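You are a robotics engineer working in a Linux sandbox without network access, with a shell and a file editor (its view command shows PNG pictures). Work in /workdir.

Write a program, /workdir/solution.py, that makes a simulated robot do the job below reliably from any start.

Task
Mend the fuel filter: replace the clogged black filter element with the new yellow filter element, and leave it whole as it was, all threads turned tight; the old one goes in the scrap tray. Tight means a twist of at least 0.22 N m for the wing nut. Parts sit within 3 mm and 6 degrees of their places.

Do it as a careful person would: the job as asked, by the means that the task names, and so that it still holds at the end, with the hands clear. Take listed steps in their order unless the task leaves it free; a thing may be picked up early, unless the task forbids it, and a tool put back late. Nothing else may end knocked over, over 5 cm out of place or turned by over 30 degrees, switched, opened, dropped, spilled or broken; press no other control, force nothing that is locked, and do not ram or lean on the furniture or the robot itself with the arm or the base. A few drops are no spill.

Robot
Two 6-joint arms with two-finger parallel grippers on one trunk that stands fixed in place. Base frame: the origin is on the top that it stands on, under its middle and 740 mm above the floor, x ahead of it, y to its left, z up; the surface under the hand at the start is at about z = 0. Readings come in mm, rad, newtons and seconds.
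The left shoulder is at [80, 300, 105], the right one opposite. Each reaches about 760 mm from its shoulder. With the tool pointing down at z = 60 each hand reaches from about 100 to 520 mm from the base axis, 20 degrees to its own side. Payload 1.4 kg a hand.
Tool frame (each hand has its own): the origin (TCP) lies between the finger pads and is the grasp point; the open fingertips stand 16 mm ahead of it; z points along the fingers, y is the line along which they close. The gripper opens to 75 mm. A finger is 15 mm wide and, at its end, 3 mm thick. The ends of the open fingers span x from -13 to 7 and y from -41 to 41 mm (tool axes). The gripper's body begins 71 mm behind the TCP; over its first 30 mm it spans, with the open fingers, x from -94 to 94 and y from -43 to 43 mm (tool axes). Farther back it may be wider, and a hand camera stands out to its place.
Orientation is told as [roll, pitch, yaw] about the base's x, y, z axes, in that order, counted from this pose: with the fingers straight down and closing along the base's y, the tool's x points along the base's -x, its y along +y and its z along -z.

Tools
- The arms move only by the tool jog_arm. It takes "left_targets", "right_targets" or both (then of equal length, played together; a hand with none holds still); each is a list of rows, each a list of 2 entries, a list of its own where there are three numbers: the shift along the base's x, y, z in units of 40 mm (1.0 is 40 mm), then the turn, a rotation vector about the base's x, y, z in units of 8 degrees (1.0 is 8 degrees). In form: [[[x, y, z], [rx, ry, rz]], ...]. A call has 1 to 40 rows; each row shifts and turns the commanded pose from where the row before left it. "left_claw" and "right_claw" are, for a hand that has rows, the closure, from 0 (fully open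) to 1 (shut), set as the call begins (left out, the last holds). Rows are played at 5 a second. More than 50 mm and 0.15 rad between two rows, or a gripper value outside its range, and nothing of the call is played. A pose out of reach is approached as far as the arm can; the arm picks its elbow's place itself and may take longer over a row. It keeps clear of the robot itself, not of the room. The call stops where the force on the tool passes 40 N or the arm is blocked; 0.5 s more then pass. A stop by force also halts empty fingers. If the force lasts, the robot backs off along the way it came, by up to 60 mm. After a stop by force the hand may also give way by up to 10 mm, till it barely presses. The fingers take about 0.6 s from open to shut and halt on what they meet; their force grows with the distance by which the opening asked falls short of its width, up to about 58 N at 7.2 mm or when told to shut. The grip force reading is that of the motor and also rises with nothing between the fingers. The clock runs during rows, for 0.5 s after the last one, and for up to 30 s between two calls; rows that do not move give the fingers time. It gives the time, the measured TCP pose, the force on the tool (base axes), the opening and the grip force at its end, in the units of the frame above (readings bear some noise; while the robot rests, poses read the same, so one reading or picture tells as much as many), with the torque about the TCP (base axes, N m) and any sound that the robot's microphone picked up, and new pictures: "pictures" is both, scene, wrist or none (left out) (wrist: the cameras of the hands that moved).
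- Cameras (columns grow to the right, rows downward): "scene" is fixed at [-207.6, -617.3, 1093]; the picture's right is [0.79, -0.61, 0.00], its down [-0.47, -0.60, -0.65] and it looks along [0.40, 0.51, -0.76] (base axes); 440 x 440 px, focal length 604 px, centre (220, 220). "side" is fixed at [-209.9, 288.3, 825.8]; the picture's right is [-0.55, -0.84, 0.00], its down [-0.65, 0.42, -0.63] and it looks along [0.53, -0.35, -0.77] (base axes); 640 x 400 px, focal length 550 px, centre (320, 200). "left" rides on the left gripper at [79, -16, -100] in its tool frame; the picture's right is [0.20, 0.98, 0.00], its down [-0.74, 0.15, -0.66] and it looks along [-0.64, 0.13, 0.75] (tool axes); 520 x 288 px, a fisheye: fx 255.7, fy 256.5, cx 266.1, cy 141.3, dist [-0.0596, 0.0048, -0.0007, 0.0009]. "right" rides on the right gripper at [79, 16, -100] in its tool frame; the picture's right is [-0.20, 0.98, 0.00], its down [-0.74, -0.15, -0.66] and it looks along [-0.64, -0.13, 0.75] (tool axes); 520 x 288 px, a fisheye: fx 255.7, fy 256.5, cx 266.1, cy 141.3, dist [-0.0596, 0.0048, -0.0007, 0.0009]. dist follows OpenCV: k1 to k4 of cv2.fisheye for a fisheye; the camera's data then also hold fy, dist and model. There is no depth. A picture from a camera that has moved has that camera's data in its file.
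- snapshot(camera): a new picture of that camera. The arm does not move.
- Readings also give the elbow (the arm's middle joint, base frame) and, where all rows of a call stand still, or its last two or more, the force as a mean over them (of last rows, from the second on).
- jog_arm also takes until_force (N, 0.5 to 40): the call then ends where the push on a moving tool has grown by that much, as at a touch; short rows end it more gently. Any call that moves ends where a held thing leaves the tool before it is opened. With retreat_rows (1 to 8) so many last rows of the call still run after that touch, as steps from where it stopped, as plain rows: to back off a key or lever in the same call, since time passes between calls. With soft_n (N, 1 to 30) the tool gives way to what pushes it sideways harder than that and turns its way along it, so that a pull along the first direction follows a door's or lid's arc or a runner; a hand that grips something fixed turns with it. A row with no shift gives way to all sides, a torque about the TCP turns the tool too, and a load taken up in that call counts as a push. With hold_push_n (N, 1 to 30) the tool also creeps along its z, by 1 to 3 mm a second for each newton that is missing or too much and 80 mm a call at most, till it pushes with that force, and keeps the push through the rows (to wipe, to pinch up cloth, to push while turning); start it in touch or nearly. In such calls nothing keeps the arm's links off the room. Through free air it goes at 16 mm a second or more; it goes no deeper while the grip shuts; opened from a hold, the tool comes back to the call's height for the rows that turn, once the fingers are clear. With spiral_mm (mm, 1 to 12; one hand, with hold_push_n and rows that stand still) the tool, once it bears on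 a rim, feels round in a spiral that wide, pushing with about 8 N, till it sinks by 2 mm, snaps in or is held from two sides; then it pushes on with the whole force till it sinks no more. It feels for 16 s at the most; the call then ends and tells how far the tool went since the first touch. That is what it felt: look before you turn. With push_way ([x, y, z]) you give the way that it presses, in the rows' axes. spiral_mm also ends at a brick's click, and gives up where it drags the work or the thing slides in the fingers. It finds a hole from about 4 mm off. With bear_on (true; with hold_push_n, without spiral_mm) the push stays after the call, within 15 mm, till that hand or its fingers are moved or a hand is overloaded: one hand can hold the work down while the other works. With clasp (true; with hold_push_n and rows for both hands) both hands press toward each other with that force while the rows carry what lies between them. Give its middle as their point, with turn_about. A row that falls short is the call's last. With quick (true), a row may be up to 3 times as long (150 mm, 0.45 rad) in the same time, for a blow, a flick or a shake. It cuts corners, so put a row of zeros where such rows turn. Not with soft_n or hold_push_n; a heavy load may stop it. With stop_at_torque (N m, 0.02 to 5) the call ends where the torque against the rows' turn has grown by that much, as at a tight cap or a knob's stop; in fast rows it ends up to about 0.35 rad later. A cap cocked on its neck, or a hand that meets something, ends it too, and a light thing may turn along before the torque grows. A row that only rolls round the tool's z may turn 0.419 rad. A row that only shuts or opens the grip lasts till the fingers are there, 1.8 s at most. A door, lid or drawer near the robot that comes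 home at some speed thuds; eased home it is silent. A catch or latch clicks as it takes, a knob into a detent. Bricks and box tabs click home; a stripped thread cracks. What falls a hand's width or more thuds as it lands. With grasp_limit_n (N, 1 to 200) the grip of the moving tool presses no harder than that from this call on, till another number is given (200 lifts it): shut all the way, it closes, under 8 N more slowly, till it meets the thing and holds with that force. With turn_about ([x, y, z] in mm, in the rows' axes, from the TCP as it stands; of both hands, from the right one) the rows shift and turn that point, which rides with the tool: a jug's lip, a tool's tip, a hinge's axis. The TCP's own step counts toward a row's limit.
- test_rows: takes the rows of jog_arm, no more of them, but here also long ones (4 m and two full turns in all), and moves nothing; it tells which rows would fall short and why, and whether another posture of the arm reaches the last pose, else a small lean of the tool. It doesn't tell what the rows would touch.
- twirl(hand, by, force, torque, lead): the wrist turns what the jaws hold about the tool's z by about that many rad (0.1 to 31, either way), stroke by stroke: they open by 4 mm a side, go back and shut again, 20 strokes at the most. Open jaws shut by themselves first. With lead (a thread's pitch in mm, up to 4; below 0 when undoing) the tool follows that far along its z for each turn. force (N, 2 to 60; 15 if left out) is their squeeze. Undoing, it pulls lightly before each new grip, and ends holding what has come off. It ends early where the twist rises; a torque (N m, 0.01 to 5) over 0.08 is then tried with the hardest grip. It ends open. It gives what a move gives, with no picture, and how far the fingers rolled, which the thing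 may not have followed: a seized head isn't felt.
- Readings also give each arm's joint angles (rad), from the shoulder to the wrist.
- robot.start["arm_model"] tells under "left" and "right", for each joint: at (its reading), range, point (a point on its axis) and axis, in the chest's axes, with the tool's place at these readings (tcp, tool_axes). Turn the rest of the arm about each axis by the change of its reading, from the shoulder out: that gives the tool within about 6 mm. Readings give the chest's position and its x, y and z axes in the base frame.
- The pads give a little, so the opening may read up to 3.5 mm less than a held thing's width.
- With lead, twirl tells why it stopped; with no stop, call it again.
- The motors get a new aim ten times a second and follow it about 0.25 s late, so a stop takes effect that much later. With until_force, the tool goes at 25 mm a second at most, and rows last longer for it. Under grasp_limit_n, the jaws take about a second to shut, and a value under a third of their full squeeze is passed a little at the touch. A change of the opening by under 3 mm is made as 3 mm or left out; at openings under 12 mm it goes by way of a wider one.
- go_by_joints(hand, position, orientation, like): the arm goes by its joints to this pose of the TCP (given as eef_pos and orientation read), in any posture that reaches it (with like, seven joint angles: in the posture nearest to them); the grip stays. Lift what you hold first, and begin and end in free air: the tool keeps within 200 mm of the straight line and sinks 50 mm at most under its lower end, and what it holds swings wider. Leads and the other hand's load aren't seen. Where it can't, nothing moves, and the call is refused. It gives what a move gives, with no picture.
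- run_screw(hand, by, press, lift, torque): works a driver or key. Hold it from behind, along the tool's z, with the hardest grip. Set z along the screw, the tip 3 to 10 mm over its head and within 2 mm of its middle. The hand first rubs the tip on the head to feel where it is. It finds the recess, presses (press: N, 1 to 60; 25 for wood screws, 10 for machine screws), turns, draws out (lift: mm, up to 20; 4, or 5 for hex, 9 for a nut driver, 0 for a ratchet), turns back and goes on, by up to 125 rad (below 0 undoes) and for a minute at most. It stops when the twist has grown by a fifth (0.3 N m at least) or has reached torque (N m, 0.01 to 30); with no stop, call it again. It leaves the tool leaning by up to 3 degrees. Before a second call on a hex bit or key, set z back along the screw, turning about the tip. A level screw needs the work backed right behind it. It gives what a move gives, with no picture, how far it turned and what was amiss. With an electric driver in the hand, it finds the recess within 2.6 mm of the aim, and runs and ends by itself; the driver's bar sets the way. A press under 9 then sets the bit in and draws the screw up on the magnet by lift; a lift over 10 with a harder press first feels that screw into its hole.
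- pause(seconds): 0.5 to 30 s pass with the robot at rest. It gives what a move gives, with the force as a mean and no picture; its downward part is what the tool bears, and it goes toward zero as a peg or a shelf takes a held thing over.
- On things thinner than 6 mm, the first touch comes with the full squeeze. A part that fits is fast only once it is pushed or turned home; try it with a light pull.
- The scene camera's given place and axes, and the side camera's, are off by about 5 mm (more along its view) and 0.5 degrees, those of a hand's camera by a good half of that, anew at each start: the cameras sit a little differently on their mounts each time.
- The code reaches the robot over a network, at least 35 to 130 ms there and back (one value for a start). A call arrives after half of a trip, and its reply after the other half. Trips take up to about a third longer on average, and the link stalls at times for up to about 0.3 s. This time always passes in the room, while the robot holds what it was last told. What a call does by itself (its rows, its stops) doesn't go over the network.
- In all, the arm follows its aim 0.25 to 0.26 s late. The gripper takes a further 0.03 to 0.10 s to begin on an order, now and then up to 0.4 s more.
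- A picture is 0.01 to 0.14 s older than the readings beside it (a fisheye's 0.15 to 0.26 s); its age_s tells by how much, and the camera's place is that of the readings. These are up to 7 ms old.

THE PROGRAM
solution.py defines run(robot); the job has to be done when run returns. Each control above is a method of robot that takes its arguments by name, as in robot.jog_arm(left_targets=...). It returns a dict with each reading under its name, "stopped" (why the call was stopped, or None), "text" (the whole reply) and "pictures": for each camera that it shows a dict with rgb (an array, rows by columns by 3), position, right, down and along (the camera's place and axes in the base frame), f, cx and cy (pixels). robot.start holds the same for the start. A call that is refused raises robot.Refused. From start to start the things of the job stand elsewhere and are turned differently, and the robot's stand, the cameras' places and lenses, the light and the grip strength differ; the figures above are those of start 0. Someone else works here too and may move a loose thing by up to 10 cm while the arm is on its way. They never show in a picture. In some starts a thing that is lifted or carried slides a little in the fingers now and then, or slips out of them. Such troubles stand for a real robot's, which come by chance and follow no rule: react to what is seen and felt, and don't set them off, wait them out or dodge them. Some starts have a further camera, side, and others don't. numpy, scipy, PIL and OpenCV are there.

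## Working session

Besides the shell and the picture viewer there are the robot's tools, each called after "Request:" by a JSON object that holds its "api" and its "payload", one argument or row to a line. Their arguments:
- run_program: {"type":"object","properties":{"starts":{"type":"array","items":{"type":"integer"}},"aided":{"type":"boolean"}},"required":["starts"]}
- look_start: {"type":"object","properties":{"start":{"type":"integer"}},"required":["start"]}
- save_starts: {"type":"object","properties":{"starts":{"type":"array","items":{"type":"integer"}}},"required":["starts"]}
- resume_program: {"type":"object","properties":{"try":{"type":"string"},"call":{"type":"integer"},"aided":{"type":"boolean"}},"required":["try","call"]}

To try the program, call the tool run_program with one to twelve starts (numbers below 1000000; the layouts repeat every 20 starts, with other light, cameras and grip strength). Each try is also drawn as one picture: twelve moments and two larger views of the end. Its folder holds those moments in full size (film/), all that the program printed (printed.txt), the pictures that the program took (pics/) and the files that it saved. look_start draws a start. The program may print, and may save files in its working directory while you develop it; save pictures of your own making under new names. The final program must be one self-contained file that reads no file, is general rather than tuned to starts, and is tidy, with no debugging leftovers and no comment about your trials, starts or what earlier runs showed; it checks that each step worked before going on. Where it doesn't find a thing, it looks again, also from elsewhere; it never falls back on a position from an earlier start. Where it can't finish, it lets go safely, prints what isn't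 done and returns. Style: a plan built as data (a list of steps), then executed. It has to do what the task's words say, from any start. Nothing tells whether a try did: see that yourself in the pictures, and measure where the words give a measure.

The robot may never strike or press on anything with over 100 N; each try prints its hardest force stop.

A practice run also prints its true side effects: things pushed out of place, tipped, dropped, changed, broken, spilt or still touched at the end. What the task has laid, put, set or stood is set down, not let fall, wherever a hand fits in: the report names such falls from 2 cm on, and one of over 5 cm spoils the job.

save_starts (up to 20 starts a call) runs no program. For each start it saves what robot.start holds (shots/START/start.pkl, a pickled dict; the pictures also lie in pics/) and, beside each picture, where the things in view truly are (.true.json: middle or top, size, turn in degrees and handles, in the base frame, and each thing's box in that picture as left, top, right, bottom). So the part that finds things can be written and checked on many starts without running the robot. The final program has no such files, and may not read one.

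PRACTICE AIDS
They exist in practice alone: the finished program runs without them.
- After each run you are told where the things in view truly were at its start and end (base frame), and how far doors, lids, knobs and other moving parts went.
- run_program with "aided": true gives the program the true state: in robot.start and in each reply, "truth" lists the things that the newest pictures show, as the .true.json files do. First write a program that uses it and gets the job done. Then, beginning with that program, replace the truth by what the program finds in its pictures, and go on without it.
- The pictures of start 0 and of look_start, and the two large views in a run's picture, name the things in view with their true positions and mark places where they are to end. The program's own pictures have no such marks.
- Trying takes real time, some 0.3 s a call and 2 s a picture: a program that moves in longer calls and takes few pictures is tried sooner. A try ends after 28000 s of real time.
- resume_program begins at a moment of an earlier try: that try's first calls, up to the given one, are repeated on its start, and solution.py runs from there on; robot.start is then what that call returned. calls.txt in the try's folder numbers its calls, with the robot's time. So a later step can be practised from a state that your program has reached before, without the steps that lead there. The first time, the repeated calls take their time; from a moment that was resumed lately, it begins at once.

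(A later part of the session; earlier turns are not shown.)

Request:
{"api": "run_program", "payload": {
  "starts": [62,63,64,66,67,68,69,70,71,72,75,78],
  "aided": true
}}

```text
start 62: the program ran to its end; ended at 1326 s after 667 calls; force stops 0; side effects: none; picture: runs/029_start62/film.png
truly, at the start (base frame, mm): yellow filter element middle [165.0, 116.0, 25.0], turned 23.0 degrees; filter lid middle [248.0, -26.0, 73.0], turned -86.0 degrees; nylon sealing washer middle [248.0, -26.0, 105.0], turned -86.0 degrees; wing nut middle [248.0, -26.0, 120.0], turned -86.0 degrees; scrap top [231.0, -180.0, 4.0], turned -74.0 degrees; pump barrel middle [345.0, -286.0, 36.0], turned -86.0 degrees; delivery valve middle [349.0, -342.0, 23.0], turned -86.0 degrees; pump barrel middle [300.0, -290.0, 36.0], turned -86.0 degrees; delivery valve middle [304.0, -345.0, 23.0], turned -86.0 degrees; copper washer middle [352.0, -394.0, 21.0], turned -86.0 degrees; pump barrel middle [255.0, -293.0, 36.0], turned -86.0 degrees; parts board middle [283.0, -369.0, 22.0], turned -86.0 degrees; copper washer middle [307.0, -397.0, 21.0], turned -86.0 degrees; delivery valve middle [259.0, -349.0, 23.0], turned -86.0 degrees; valve spring middle [356.0, -444.0, 22.0], turned -86.0 degrees; copper washer middle [263.0, -401.0, 21.0], turned -86.0 degrees
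truly, at the end (base frame, mm): yellow filter element middle [248.0, -27.0, 43.0], turned 1.0 degrees; filter lid middle [248.0, -25.0, 73.0], turned -90.0 degrees; nylon sealing washer middle [248.0, -25.0, 105.0], turned -88.0 degrees; wing nut middle [248.0, -26.0, 120.0], turned 117.0 degrees; clogged black filter element middle [231.0, -180.0, 29.0], turned -106.0 degrees; scrap top [231.0, -180.0, 4.0], turned -74.0 degrees; pump barrel middle [255.0, -293.0, 36.0], turned -86.0 degrees; pump barrel middle [300.0, -290.0, 36.0], turned -86.0 degrees; delivery valve middle [259.0, -349.0, 23.0], turned -86.0 degrees; pump barrel middle [210.0, -296.0, 36.0], turned -86.0 degrees; delivery valve middle [304.0, -345.0, 23.0], turned -86.0 degrees; parts board middle [283.0, -369.0, 22.0], turned -86.0 degrees; copper washer middle [263.0, -401.0, 21.0], turned -86.0 degrees; pump barrel middle [345.0, -286.0, 36.0], turned -86.0 degrees; delivery valve middle [214.0, -352.0, 23.0], turned -86.0 degrees; copper washer middle [307.0, -397.0, 21.0], turned -86.0 degrees
Done: the filter has its new element, the wing nut is tight, the old element is in the scrap tray.

start 63: the program ran to its end; ended at 1253 s after 633 calls; force stops 0; side effects: none; picture: runs/029_start63/film.png
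truly, at the start (base frame, mm): yellow filter element middle [389.0, 5.0, 25.0], turned -119.0 degrees; filter lid middle [258.0, 49.0, 73.0], turned -92.0 degrees; nylon sealing washer middle [258.0, 49.0, 105.0], turned -92.0 degrees; wing nut middle [258.0, 49.0, 120.0], turned -92.0 degrees; scrap top [242.0, -98.0, 4.0], turned -89.0 degrees; delivery valve middle [323.0, -277.0, 23.0], turned -92.0 degrees; copper washer middle [320.0, -329.0, 21.0], turned -92.0 degrees; pump barrel middle [325.0, -221.0, 36.0], turned -92.0 degrees; valve spring middle [318.0, -379.0, 22.0], turned -92.0 degrees; delivery valve middle [278.0, -275.0, 23.0], turned -92.0 degrees; copper washer middle [276.0, -327.0, 21.0], turned -92.0 degrees; pump barrel middle [280.0, -219.0, 36.0], turned -92.0 degrees; valve spring middle [273.0, -377.0, 22.0], turned -92.0 degrees; parts board middle [254.0, -296.0, 22.0], turned -92.0 degrees; delivery valve middle [233.0, -273.0, 23.0], turned -92.0 degrees; copper washer middle [231.0, -325.0, 21.0], turned -92.0 degrees
truly, at the end (base frame, mm): yellow filter element middle [259.0, 50.0, 43.0], turned -128.0 degrees; filter lid middle [259.0, 49.0, 73.0], turned -93.0 degrees; nylon sealing washer middle [258.0, 50.0, 105.0], turned -89.0 degrees; wing nut middle [258.0, 49.0, 120.0], turned -52.0 degrees; clogged black filter element middle [243.0, -94.0, 29.0], turned -105.0 degrees; scrap top [242.0, -98.0, 4.0], turned -89.0 degrees; copper washer middle [276.0, -327.0, 21.0], turned -92.0 degrees; valve spring middle [273.0, -377.0, 22.0], turned -92.0 degrees; copper washer middle [320.0, -329.0, 21.0], turned -92.0 degrees; copper washer middle [231.0, -325.0, 21.0], turned -92.0 degrees; valve spring middle [318.0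, -379.0, 22.0], turned -92.0 degrees; valve spring middle [229.0, -375.0, 22.0], turned -92.0 degrees; delivery valve middle [278.0, -275.0, 23.0], turned -92.0 degrees; delivery valve middle [323.0, -277.0, 23.0], turned -92.0 degrees; delivery valve middle [233.0, -273.0, 23.0], turned -92.0 degrees; parts board middle [254.0, -296.0, 22.0], turned -92.0 degrees
Done: the filter has its new element, the wing nut is tight, the old element is in the scrap tray.

start 64: the program ran to its end; ended at 1306 s after 679 calls; force stops 0; side effects: none; picture: runs/029_start64/film.png
truly, at the start (base frame, mm): yellow filter element middle [110.0, 72.0, 25.0], turned 169.0 degrees; filter lid middle [245.0, -82.0, 73.0], turned -83.0 degrees; nylon sealing washer middle [245.0, -82.0, 105.0], turned -83.0 degrees; wing nut middle [245.0, -82.0, 120.0], turned -83.0 degrees; scrap top [244.0, -248.0, 4.0], turned -81.0 degrees; pump barrel middle [353.0, -339.0, 36.0], turned -83.0 degrees; pump barrel middle [308.0, -344.0, 36.0], turned -83.0 degrees; delivery valve middle [359.0, -394.0, 23.0], turned -83.0 degrees; pump barrel middle [263.0, -349.0, 36.0], turned -83.0 degrees; delivery valve middle [314.0, -399.0, 23.0], turned -83.0 degrees; copper washer middle [365.0, -446.0, 21.0], turned -83.0 degrees; parts board middle [295.0, -424.0, 22.0], turned -83.0 degrees; scrap tray middle [244.0, -248.0, 15.0], turned -81.0 degrees; delivery valve middle [270.0, -405.0, 23.0], turned -83.0 degrees; copper washer middle [320.0, -451.0, 21.0], turned -83.0 degrees; pump barrel middle [219.0, -354.0, 36.0], turned -83.0 degrees
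truly, at the end (base frame, mm): yellow filter element middle [245.0, -82.0, 43.0], turned 136.0 degrees; filter lid middle [245.0, -82.0, 73.0], turned -83.0 degrees; nylon sealing washer middle [245.0, -81.0, 105.0], turned -84.0 degrees; wing nut middle [245.0, -82.0, 120.0], turned -131.0 degrees; clogged black filter element middle [241.0, -241.0, 29.0], turned -116.0 degrees; scrap top [244.0, -248.0, 4.0], turned -81.0 degrees; pump barrel middle [263.0, -349.0, 36.0], turned -83.0 degrees; pump barrel middle [308.0, -344.0, 36.0], turned -83.0 degrees; pump barrel middle [219.0, -354.0, 36.0], turned -83.0 degrees; pump barrel middle [353.0, -339.0, 36.0], turned -83.0 degrees; delivery valve middle [270.0, -405.0, 23.0], turned -83.0 degrees; delivery valve middle [314.0, -399.0, 23.0], turned -83.0 degrees; parts board middle [295.0, -424.0, 22.0], turned -83.0 degrees; delivery valve middle [225.0, -410.0, 23.0], turned -83.0 degrees; delivery valve middle [359.0, -394.0, 23.0], turned -83.0 degrees; copper washer middle [276.0, -456.0, 21.0], turned -83.0 degrees
Done: the filter has its new element, the wing nut is tight, the old element is in the scrap tray.

start 66: the program ran to its end; ended at 1253 s after 642 calls; force stops 0; side effects: none; picture: runs/029_start66/film.png
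truly, at the start (base frame, mm): yellow filter element middle [124.0, 116.0, 25.0], turned -52.0 degrees; filter lid middle [244.0, 32.0, 73.0], turned -84.0 degrees; nylon sealing washer middle [244.0, 32.0, 105.0], turned -84.0 degrees; wing nut middle [244.0, 32.0, 120.0], turned -84.0 degrees; scrap top [268.0, -111.0, 4.0], turned -90.0 degrees; delivery valve middle [357.0, -281.0, 23.0], turned -84.0 degrees; copper washer middle [363.0, -332.0, 21.0], turned -84.0 degrees; pump barrel middle [351.0, -225.0, 36.0], turned -84.0 degrees; delivery valve middle [312.0, -286.0, 23.0], turned -84.0 degrees; copper washer middle [318.0, -337.0, 21.0], turned -84.0 degrees; valve spring middle [369.0, -382.0, 22.0], turned -84.0 degrees; pump barrel middle [306.0, -230.0, 36.0], turned -84.0 degrees; parts board middle [293.0, -310.0, 22.0], turned -84.0 degrees; valve spring middle [324.0, -387.0, 22.0], turned -84.0 degrees; delivery valve middle [268.0, -291.0, 23.0], turned -84.0 degrees; copper washer middle [274.0, -342.0, 21.0], turned -84.0 degrees
truly, at the end (base frame, mm): yellow filter element middle [245.0, 31.0, 43.0], turned -42.0 degrees; filter lid middle [244.0, 32.0, 73.0], turned -85.0 degrees; nylon sealing washer middle [244.0, 33.0, 105.0], turned -86.0 degrees; wing nut middle [244.0, 32.0, 120.0], turned -57.0 degrees; clogged black filter element middle [265.0, -112.0, 29.0], turned -101.0 degrees; scrap top [268.0, -111.0, 4.0], turned -90.0 degrees; copper washer middle [274.0, -342.0, 21.0], turned -84.0 degrees; copper washer middle [229.0, -347.0, 21.0], turned -84.0 degrees; copper washer middle [318.0, -337.0, 21.0], turned -84.0 degrees; valve spring middle [279.0, -392.0, 22.0], turned -84.0 degrees; delivery valve middle [268.0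, -291.0, 23.0], turned -84.0 degrees; valve spring middle [234.0, -397.0, 22.0], turned -84.0 degrees; valve spring middle [324.0, -387.0, 22.0], turned -84.0 degrees; delivery valve middle [223.0, -296.0, 23.0], turned -84.0 degrees; delivery valve middle [312.0, -286.0, 23.0], turned -84.0 degrees; parts board middle [293.0, -310.0, 22.0], turned -84.0 degrees
Done: the filter has its new element, the wing nut is tight, the old element is in the scrap tray.

start 67: the program ran to its end; ended at 1267 s after 656 calls; force stops 0; side effects: none; picture: runs/029_start67/film.png
truly, at the start (base frame, mm): yellow filter element middle [223.0, 350.0, 25.0], turned 173.0 degrees; filter lid middle [292.0, 132.0, 73.0], turned -95.0 degrees; nylon sealing washer middle [292.0, 132.0, 105.0], turned -95.0 degrees; wing nut middle [292.0, 132.0, 120.0], turned -95.0 degrees; scrap top [193.0, 5.0, 4.0], turned -125.0 degrees; valve spring middle [329.0, -298.0, 22.0], turned -95.0 degrees; copper washer middle [333.0, -248.0, 21.0], turned -95.0 degrees; valve spring middle [284.0, -294.0, 22.0], turned -95.0 degrees; delivery valve middle [338.0, -197.0, 23.0], turned -95.0 degrees; copper washer middle [289.0, -244.0, 21.0], turned -95.0 degrees; delivery valve middle [294.0, -192.0, 23.0], turned -95.0 degrees; pump barrel middle [344.0, -141.0, 36.0], turned -95.0 degrees; fuel filter leaflet middle [575.0, 220.0, 133.0], turned -105.0 degrees; valve spring middle [239.0, -290.0, 22.0], turned -95.0 degrees; copper washer middle [244.0, -240.0, 21.0], turned -95.0 degrees; parts board middle [269.0, -212.0, 22.0], turned -95.0 degrees
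truly, at the end (base frame, mm): filter lid middle [291.0, 132.0, 73.0], turned -96.0 degrees; nylon sealing washer middle [291.0, 133.0, 105.0], turned -96.0 degrees; wing nut middle [292.0, 132.0, 120.0], turned -38.0 degrees; clogged black filter element middle [192.0, 6.0, 29.0], turned -126.0 degrees; scrap top [193.0, 5.0, 4.0], turned -125.0 degrees; valve spring middle [284.0, -294.0, 22.0], turned -95.0 degrees; valve spring middle [239.0, -290.0, 22.0], turned -95.0 degrees; valve spring middle [329.0, -298.0, 22.0], turned -95.0 degrees; copper washer middle [289.0, -244.0, 21.0], turned -95.0 degrees; valve spring middle [194.0, -285.0, 22.0], turned -95.0 degrees; copper washer middle [244.0, -240.0, 21.0], turned -95.0 degrees; copper washer middle [333.0, -248.0, 21.0], turned -95.0 degrees; valve holder middle [162.0, -393.0, 24.0], turned -95.0 degrees; copper washer middle [199.0, -236.0, 21.0], turned -95.0 degrees; delivery valve middle [294.0, -192.0, 23.0], turned -95.0 degrees; parts board middle [269.0, -212.0, 22.0], turned -95.0 degrees
Done: the filter has its new element, the wing nut is tight, the old element is in the scrap tray.

start 68: the program ran to its end; ended at 1366 s after 711 calls; force stops 0; side effects: none; picture: runs/029_start68/film.png
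truly, at the start (base frame, mm): yellow filter element middle [235.0, 188.0, 25.0], turned 96.0 degrees; filter lid middle [281.0, 28.0, 73.0], turned -97.0 degrees; nylon sealing washer middle [281.0, 28.0, 105.0], turned -97.0 degrees; wing nut middle [281.0, 28.0, 120.0], turned -97.0 degrees; scrap top [301.0, -118.0, 4.0], turned -73.0 degrees; pump barrel middle [326.0, -246.0, 36.0], turned -97.0 degrees; delivery valve middle [319.0, -302.0, 23.0], turned -97.0 degrees; copper washer middle [313.0, -353.0, 21.0], turned -97.0 degrees; pump barrel middle [281.0, -241.0, 36.0], turned -97.0 degrees; delivery valve middle [274.0, -296.0, 23.0], turned -97.0 degrees; valve spring middle [307.0, -403.0, 22.0], turned -97.0 degrees; copper washer middle [268.0, -348.0, 21.0], turned -97.0 degrees; parts board middle [249.0, -315.0, 22.0], turned -97.0 degrees; pump barrel middle [236.0, -235.0, 36.0], turned -97.0 degrees; valve spring middle [262.0, -398.0, 22.0], turned -97.0 degrees; delivery valve middle [230.0, -291.0, 23.0], turned -97.0 degrees
truly, at the end (base frame, mm): yellow filter element middle [280.0, 29.0, 43.0], turned 97.0 degrees; element spring middle [280.0, 29.0, 76.0], turned -98.0 degrees; filter lid middle [281.0, 28.0, 73.0], turned -95.0 degrees; nylon sealing washer middle [280.0, 28.0, 105.0], turned -86.0 degrees; wing nut middle [281.0, 28.0, 120.0], turned -53.0 degrees; clogged black filter element middle [299.0, -119.0, 29.0], turned -116.0 degrees; scrap top [301.0, -118.0, 4.0], turned -73.0 degrees; copper washer middle [268.0, -348.0, 21.0], turned -97.0 degrees; copper washer middle [313.0, -353.0, 21.0], turned -97.0 degrees; delivery valve middle [274.0, -296.0, 23.0], turned -97.0 degrees; copper washer middle [223.0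, -343.0, 21.0], turned -97.0 degrees; delivery valve middle [319.0, -302.0, 23.0], turned -97.0 degrees; valve spring middle [262.0, -398.0, 22.0], turned -97.0 degrees; pump barrel middle [281.0, -241.0, 36.0], turned -97.0 degrees; delivery valve middle [230.0, -291.0, 23.0], turned -97.0 degrees; parts board middle [249.0, -315.0, 22.0], turned -97.0 degrees
Trouble in 'lay the lid aside': a part slipped out of the fingers
Done: the filter has its new element, the wing nut is tight, the old element is in the scrap tray.

start 69: the program ran to its end; ended at 1289 s after 674 calls; force stops 0; side effects: none; picture: runs/029_start69/film.png
truly, at the start (base frame, mm): yellow filter element middle [125.0, 80.0, 25.0], turned -7.0 degrees; filter lid middle [263.0, 34.0, 73.0], turned -95.0 degrees; nylon sealing washer middle [263.0, 34.0, 105.0], turned -95.0 degrees; wing nut middle [263.0, 34.0, 120.0], turned -95.0 degrees; scrap top [153.0, -99.0, 4.0], turned -104.0 degrees; pump barrel middle [316.0, -239.0, 36.0], turned -95.0 degrees; delivery valve middle [311.0, -295.0, 23.0], turned -95.0 degrees; copper washer middle [306.0, -346.0, 21.0], turned -95.0 degrees; pump barrel middle [271.0, -235.0, 36.0], turned -95.0 degrees; delivery valve middle [266.0, -291.0, 23.0], turned -95.0 degrees; valve spring middle [301.0, -396.0, 22.0], turned -95.0 degrees; copper washer middle [261.0, -342.0, 21.0], turned -95.0 degrees; parts board middle [241.0, -310.0, 22.0], turned -95.0 degrees; valve spring middle [257.0, -392.0, 22.0], turned -95.0 degrees; pump barrel middle [226.0, -231.0, 36.0], turned -95.0 degrees; delivery valve middle [221.0, -287.0, 23.0], turned -95.0 degrees
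truly, at the end (base frame, mm): yellow filter element middle [263.0, 33.0, 43.0], turned 16.0 degrees; filter lid middle [262.0, 34.0, 73.0], turned -92.0 degrees; nylon sealing washer middle [262.0, 34.0, 105.0], turned -95.0 degrees; wing nut middle [263.0, 34.0, 120.0], turned -54.0 degrees; clogged black filter element middle [151.0, -100.0, 29.0], turned -119.0 degrees; scrap top [153.0, -99.0, 4.0], turned -104.0 degrees; copper washer middle [261.0, -342.0, 21.0], turned -95.0 degrees; copper washer middle [306.0, -346.0, 21.0], turned -95.0 degrees; valve spring middle [257.0, -392.0, 22.0], turned -95.0 degrees; copper washer middle [216.0, -338.0, 21.0], turned -95.0 degrees; valve spring middle [301.0, -396.0, 22.0], turned -95.0 degrees; delivery valve middle [266.0, -291.0, 23.0], turned -95.0 degrees; valve spring middle [212.0, -388.0, 22.0], turned -95.0 degrees; delivery valve middle [311.0, -295.0, 23.0], turned -95.0 degrees; parts board middle [241.0, -310.0, 22.0], turned -95.0 degrees; delivery valve middle [221.0, -287.0, 23.0], turned -95.0 degrees
Done: the filter has its new element, the wing nut is tight, the old element is in the scrap tray.

start 70: the program ran to its end; ended at 1378 s after 694 calls; force stops 0; side effects: none; picture: runs/029_start70/film.png
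truly, at the start (base frame, mm): yellow filter element middle [272.0, 119.0, 25.0], turned 54.0 degrees; filter lid middle [217.0, 25.0, 73.0], turned -90.0 degrees; nylon sealing washer middle [217.0, 26.0, 105.0], turned -90.0 degrees; wing nut middle [217.0, 25.0, 120.0], turned -90.0 degrees; scrap top [240.0, -116.0, 4.0], turned -86.0 degrees; pump barrel middle [292.0, -242.0, 36.0], turned -90.0 degrees; delivery valve middle [292.0, -298.0, 23.0], turned -90.0 degrees; copper washer middle [292.0, -350.0, 21.0], turned -90.0 degrees; valve spring middle [291.0, -400.0, 22.0], turned -90.0 degrees; pump barrel middle [247.0, -242.0, 36.0], turned -90.0 degrees; delivery valve middle [247.0, -298.0, 23.0], turned -90.0 degrees; copper washer middle [247.0, -350.0, 21.0], turned -90.0 degrees; parts board middle [224.0, -320.0, 22.0], turned -90.0 degrees; valve spring middle [246.0, -400.0, 22.0], turned -90.0 degrees; pump barrel middle [202.0, -241.0, 36.0], turned -90.0 degrees; delivery valve middle [202.0, -297.0, 23.0], turned -90.0 degrees
truly, at the end (base frame, mm): yellow filter element middle [217.0, 27.0, 43.0], turned 34.0 degrees; filter lid middle [216.0, 26.0, 73.0], turned -92.0 degrees; nylon sealing washer middle [216.0, 26.0, 105.0], turned -91.0 degrees; wing nut middle [217.0, 25.0, 120.0], turned -64.0 degrees; clogged black filter element middle [241.0, -113.0, 29.0], turned -109.0 degrees; scrap top [240.0, -116.0, 4.0], turned -86.0 degrees; copper washer middle [292.0, -350.0, 21.0], turned -90.0 degrees; copper washer middle [247.0, -350.0, 21.0], turned -90.0 degrees; delivery valve middle [292.0, -298.0, 23.0], turned -90.0 degrees; delivery valve middle [247.0, -298.0, 23.0], turned -90.0 degrees; valve spring middle [291.0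, -400.0, 22.0], turned -90.0 degrees; valve spring middle [246.0, -400.0, 22.0], turned -90.0 degrees; copper washer middle [202.0, -349.0, 21.0], turned -90.0 degrees; pump barrel middle [292.0, -242.0, 36.0], turned -90.0 degrees; pump barrel middle [247.0, -242.0, 36.0], turned -90.0 degrees; parts board middle [224.0, -320.0, 22.0], turned -90.0 degrees
Done: the filter has its new element, the wing nut is tight, the old element is in the scrap tray.

start 71: the program ran to its end; ended at 1359 s after 679 calls; force stops 0; side effects: none; picture: runs/029_start71/film.png
truly, at the start (base frame, mm): yellow filter element middle [284.0, 160.0, 25.0], turned -119.0 degrees; filter lid middle [290.0, -50.0, 73.0], turned -88.0 degrees; nylon sealing washer middle [290.0, -50.0, 105.0], turned -88.0 degrees; wing nut middle [290.0, -50.0, 120.0], turned -88.0 degrees; scrap top [382.0, -183.0, 4.0], turned -76.0 degrees; pump barrel middle [376.0, -315.0, 36.0], turned -88.0 degrees; pump barrel middle [331.0, -316.0, 36.0], turned -88.0 degrees; delivery valve middle [377.0, -371.0, 23.0], turned -88.0 degrees; pump barrel middle [286.0, -317.0, 36.0], turned -88.0 degrees; delivery valve middle [332.0, -372.0, 23.0], turned -88.0 degrees; parts board middle [310.0, -395.0, 22.0], turned -88.0 degrees; copper washer middle [379.0, -423.0, 21.0], turned -88.0 degrees; scrap tray middle [382.0, -183.0, 15.0], turned -76.0 degrees; delivery valve middle [287.0, -373.0, 23.0], turned -88.0 degrees; copper washer middle [334.0, -424.0, 21.0], turned -88.0 degrees; pump barrel middle [241.0, -319.0, 36.0], turned -88.0 degrees
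truly, at the end (base frame, mm): yellow filter element middle [290.0, -49.0, 43.0], turned -144.0 degrees; filter lid middle [290.0, -50.0, 73.0], turned -88.0 degrees; nylon sealing washer middle [290.0, -49.0, 105.0], turned -91.0 degrees; wing nut middle [290.0, -50.0, 120.0], turned -132.0 degrees; clogged black filter element middle [379.0, -180.0, 29.0], turned -115.0 degrees; scrap top [382.0, -183.0, 4.0], turned -76.0 degrees; pump barrel middle [286.0, -317.0, 36.0], turned -88.0 degrees; pump barrel middle [241.0, -319.0, 36.0], turned -88.0 degrees; pump barrel middle [331.0, -316.0, 36.0], turned -88.0 degrees; delivery valve middle [287.0, -373.0, 23.0], turned -88.0 degrees; delivery valve middle [242.0, -375.0, 23.0], turned -88.0 degrees; delivery valve middle [332.0, -372.0, 23.0], turned -88.0 degrees; parts board middle [310.0, -395.0, 22.0], turned -88.0 degrees; copper washer middle [289.0, -425.0, 21.0], turned -88.0 degrees; copper washer middle [244.0, -426.0, 21.0], turned -88.0 degrees; pump barrel middle [376.0, -315.0, 36.0], turned -88.0 degrees
Done: the filter has its new element, the wing nut is tight, the old element is in the scrap tray.

start 72: the program ran to its end; ended at 1347 s after 708 calls; force stops 0; side effects: none; picture: runs/029_start72/film.png
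truly, at the start (base frame, mm): yellow filter element middle [326.0, 47.0, 25.0], turned 29.0 degrees; filter lid middle [276.0, -72.0, 73.0], turned -85.0 degrees; nylon sealing washer middle [276.0, -72.0, 105.0], turned -85.0 degrees; wing nut middle [276.0, -72.0, 120.0], turned -85.0 degrees; scrap top [323.0, -223.0, 4.0], turned -98.0 degrees; pump barrel middle [375.0, -332.0, 36.0], turned -85.0 degrees; pump barrel middle [330.0, -335.0, 36.0], turned -85.0 degrees; delivery valve middle [380.0, -388.0, 23.0], turned -85.0 degrees; pump barrel middle [286.0, -339.0, 36.0], turned -85.0 degrees; delivery valve middle [335.0, -391.0, 23.0], turned -85.0 degrees; scrap tray middle [323.0, -223.0, 15.0], turned -98.0 degrees; parts board middle [314.0, -415.0, 22.0], turned -85.0 degrees; copper washer middle [384.0, -439.0, 21.0], turned -85.0 degrees; delivery valve middle [290.0, -395.0, 23.0], turned -85.0 degrees; pump barrel middle [241.0, -343.0, 36.0], turned -85.0 degrees; copper washer middle [339.0, -443.0, 21.0], turned -85.0 degrees
truly, at the end (base frame, mm): yellow filter element middle [275.0, -72.0, 43.0], turned 46.0 degrees; filter lid middle [276.0, -73.0, 73.0], turned -86.0 degrees; nylon sealing washer middle [276.0, -72.0, 105.0], turned -30.0 degrees; wing nut middle [276.0, -72.0, 120.0], turned 44.0 degrees; clogged black filter element middle [320.0, -222.0, 29.0], turned -116.0 degrees; scrap top [323.0, -223.0, 4.0], turned -98.0 degrees; pump barrel middle [241.0, -343.0, 36.0], turned -85.0 degrees; pump barrel middle [286.0, -339.0, 36.0], turned -85.0 degrees; pump barrel middle [330.0, -335.0, 36.0], turned -85.0 degrees; delivery valve middle [245.0, -399.0, 23.0], turned -85.0 degrees; delivery valve middle [290.0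, -395.0, 23.0], turned -85.0 degrees; pump barrel middle [375.0, -332.0, 36.0], turned -85.0 degrees; parts board middle [314.0, -415.0, 22.0], turned -85.0 degrees; delivery valve middle [335.0, -391.0, 23.0], turned -85.0 degrees; copper washer middle [250.0, -450.0, 21.0], turned -85.0 degrees; copper washer middle [294.0, -447.0, 21.0], turned -85.0 degrees
Done: the filter has its new element, the wing nut is tight, the old element is in the scrap tray.

start 75: the program ran to its end; ended at 1321 s after 652 calls; force stops 0; side effects: none; picture: runs/029_start75/film.png
truly, at the start (base frame, mm): yellow filter element middle [121.0, 46.0, 25.0], turned 86.0 degrees; filter lid middle [258.0, -14.0, 73.0], turned -92.0 degrees; nylon sealing washer middle [258.0, -14.0, 105.0], turned -92.0 degrees; wing nut middle [258.0, -14.0, 120.0], turned -92.0 degrees; scrap top [296.0, -150.0, 4.0], turned -85.0 degrees; pump barrel middle [327.0, -284.0, 36.0], turned -92.0 degrees; delivery valve middle [325.0, -340.0, 23.0], turned -92.0 degrees; pump barrel middle [282.0, -282.0, 36.0], turned -92.0 degrees; copper washer middle [323.0, -392.0, 21.0], turned -92.0 degrees; delivery valve middle [280.0, -338.0, 23.0], turned -92.0 degrees; pump barrel middle [237.0, -281.0, 36.0], turned -92.0 degrees; copper washer middle [278.0, -390.0, 21.0], turned -92.0 degrees; parts board middle [257.0, -359.0, 22.0], turned -92.0 degrees; valve spring middle [322.0, -442.0, 22.0], turned -92.0 degrees; delivery valve middle [235.0, -337.0, 23.0], turned -92.0 degrees; scrap tray middle [296.0, -150.0, 15.0], turned -85.0 degrees
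truly, at the end (base frame, mm): yellow filter element middle [258.0, -15.0, 43.0], turned 62.0 degrees; filter lid middle [257.0, -14.0, 73.0], turned -93.0 degrees; nylon sealing washer middle [258.0, -14.0, 105.0], turned -95.0 degrees; wing nut middle [258.0, -14.0, 120.0], turned -59.0 degrees; clogged black filter element middle [295.0, -151.0, 29.0], turned -116.0 degrees; scrap top [296.0, -150.0, 4.0], turned -85.0 degrees; pump barrel middle [282.0, -282.0, 36.0], turned -92.0 degrees; pump barrel middle [237.0, -281.0, 36.0], turned -92.0 degrees; delivery valve middle [280.0, -338.0, 23.0], turned -92.0 degrees; pump barrel middle [327.0, -284.0, 36.0], turned -92.0 degrees; delivery valve middle [235.0, -337.0, 23.0], turned -92.0 degrees; copper washer middle [278.0, -390.0, 21.0], turned -92.0 degrees; parts board middle [257.0, -359.0, 22.0], turned -92.0 degrees; delivery valve middle [325.0, -340.0, 23.0], turned -92.0 degrees; copper washer middle [233.0, -389.0, 21.0], turned -92.0 degrees; pump barrel middle [192.0, -279.0, 36.0], turned -92.0 degrees
Done: the filter has its new element, the wing nut is tight, the old element is in the scrap tray.

start 78: the program ran to its end; ended at 1347 s after 690 calls; force stops 0; side effects: none; picture: runs/029_start78/film.png
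truly, at the start (base frame, mm): yellow filter element middle [251.0, 165.0, 25.0], turned 50.0 degrees; filter lid middle [267.0, 12.0, 73.0], turned -92.0 degrees; nylon sealing washer middle [267.0, 12.0, 105.0], turned -92.0 degrees; wing nut middle [267.0, 12.0, 120.0], turned -92.0 degrees; scrap top [294.0, -143.0, 4.0], turned -95.0 degrees; pump barrel middle [334.0, -258.0, 36.0], turned -92.0 degrees; delivery valve middle [332.0, -314.0, 23.0], turned -92.0 degrees; copper washer middle [330.0, -366.0, 21.0], turned -92.0 degrees; pump barrel middle [289.0, -256.0, 36.0], turned -92.0 degrees; delivery valve middle [287.0, -312.0, 23.0], turned -92.0 degrees; copper washer middle [285.0, -364.0, 21.0], turned -92.0 degrees; valve spring middle [328.0, -416.0, 22.0], turned -92.0 degrees; parts board middle [264.0, -333.0, 22.0], turned -92.0 degrees; pump barrel middle [244.0, -254.0, 36.0], turned -92.0 degrees; delivery valve middle [242.0, -310.0, 23.0], turned -92.0 degrees; valve spring middle [283.0, -414.0, 22.0], turned -92.0 degrees
truly, at the end (base frame, mm): yellow filter element middle [267.0, 12.0, 43.0], turned 30.0 degrees; filter lid middle [267.0, 12.0, 73.0], turned -87.0 degrees; nylon sealing washer middle [266.0, 12.0, 105.0], turned -92.0 degrees; wing nut middle [267.0, 12.0, 120.0], turned -54.0 degrees; clogged black filter element middle [291.0, -141.0, 29.0], turned -114.0 degrees; scrap top [294.0, -143.0, 4.0], turned -95.0 degrees; copper washer middle [285.0, -364.0, 21.0], turned -92.0 degrees; copper washer middle [240.0, -362.0, 21.0], turned -92.0 degrees; delivery valve middle [287.0, -312.0, 23.0], turned -92.0 degrees; delivery valve middle [242.0, -310.0, 23.0], turned -92.0 degrees; pump barrel middle [289.0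, -256.0, 36.0], turned -92.0 degrees; parts board middle [264.0, -333.0, 22.0], turned -92.0 degrees; pump barrel middle [244.0, -254.0, 36.0], turned -92.0 degrees; copper washer middle [330.0, -366.0, 21.0], turned -92.0 degrees; delivery valve middle [332.0, -314.0, 23.0], turned -92.0 degrees; valve spring middle [283.0, -414.0, 22.0], turned -92.0 degrees
Trouble in 'put the lid on the stud': a part slipped out of the fingers
Done: the filter has its new element, the wing nut is tight, the old element is in the scrap tray.
```

```bash
cd /workdir && cp -r src src_v5 && grep -E "HELD|TROUBLE" runs/029*/out.txt | cut -c1-220 | head -60; cat final.sh; ./final.sh; wc solution.py
```

```text
runs/029_start68/out.txt:[235] TROUBLE a part slipped out of the fingers
runs/029_start78/out.txt:[439] TROUBLE a part slipped out of the fingers
#!/bin/sh
cd /workdir; cat src/[1-8]*.py | grep -v '#D$' > solution.py; python3 -m py_compile solution.py
 1720 10057 82502 solution.py
```

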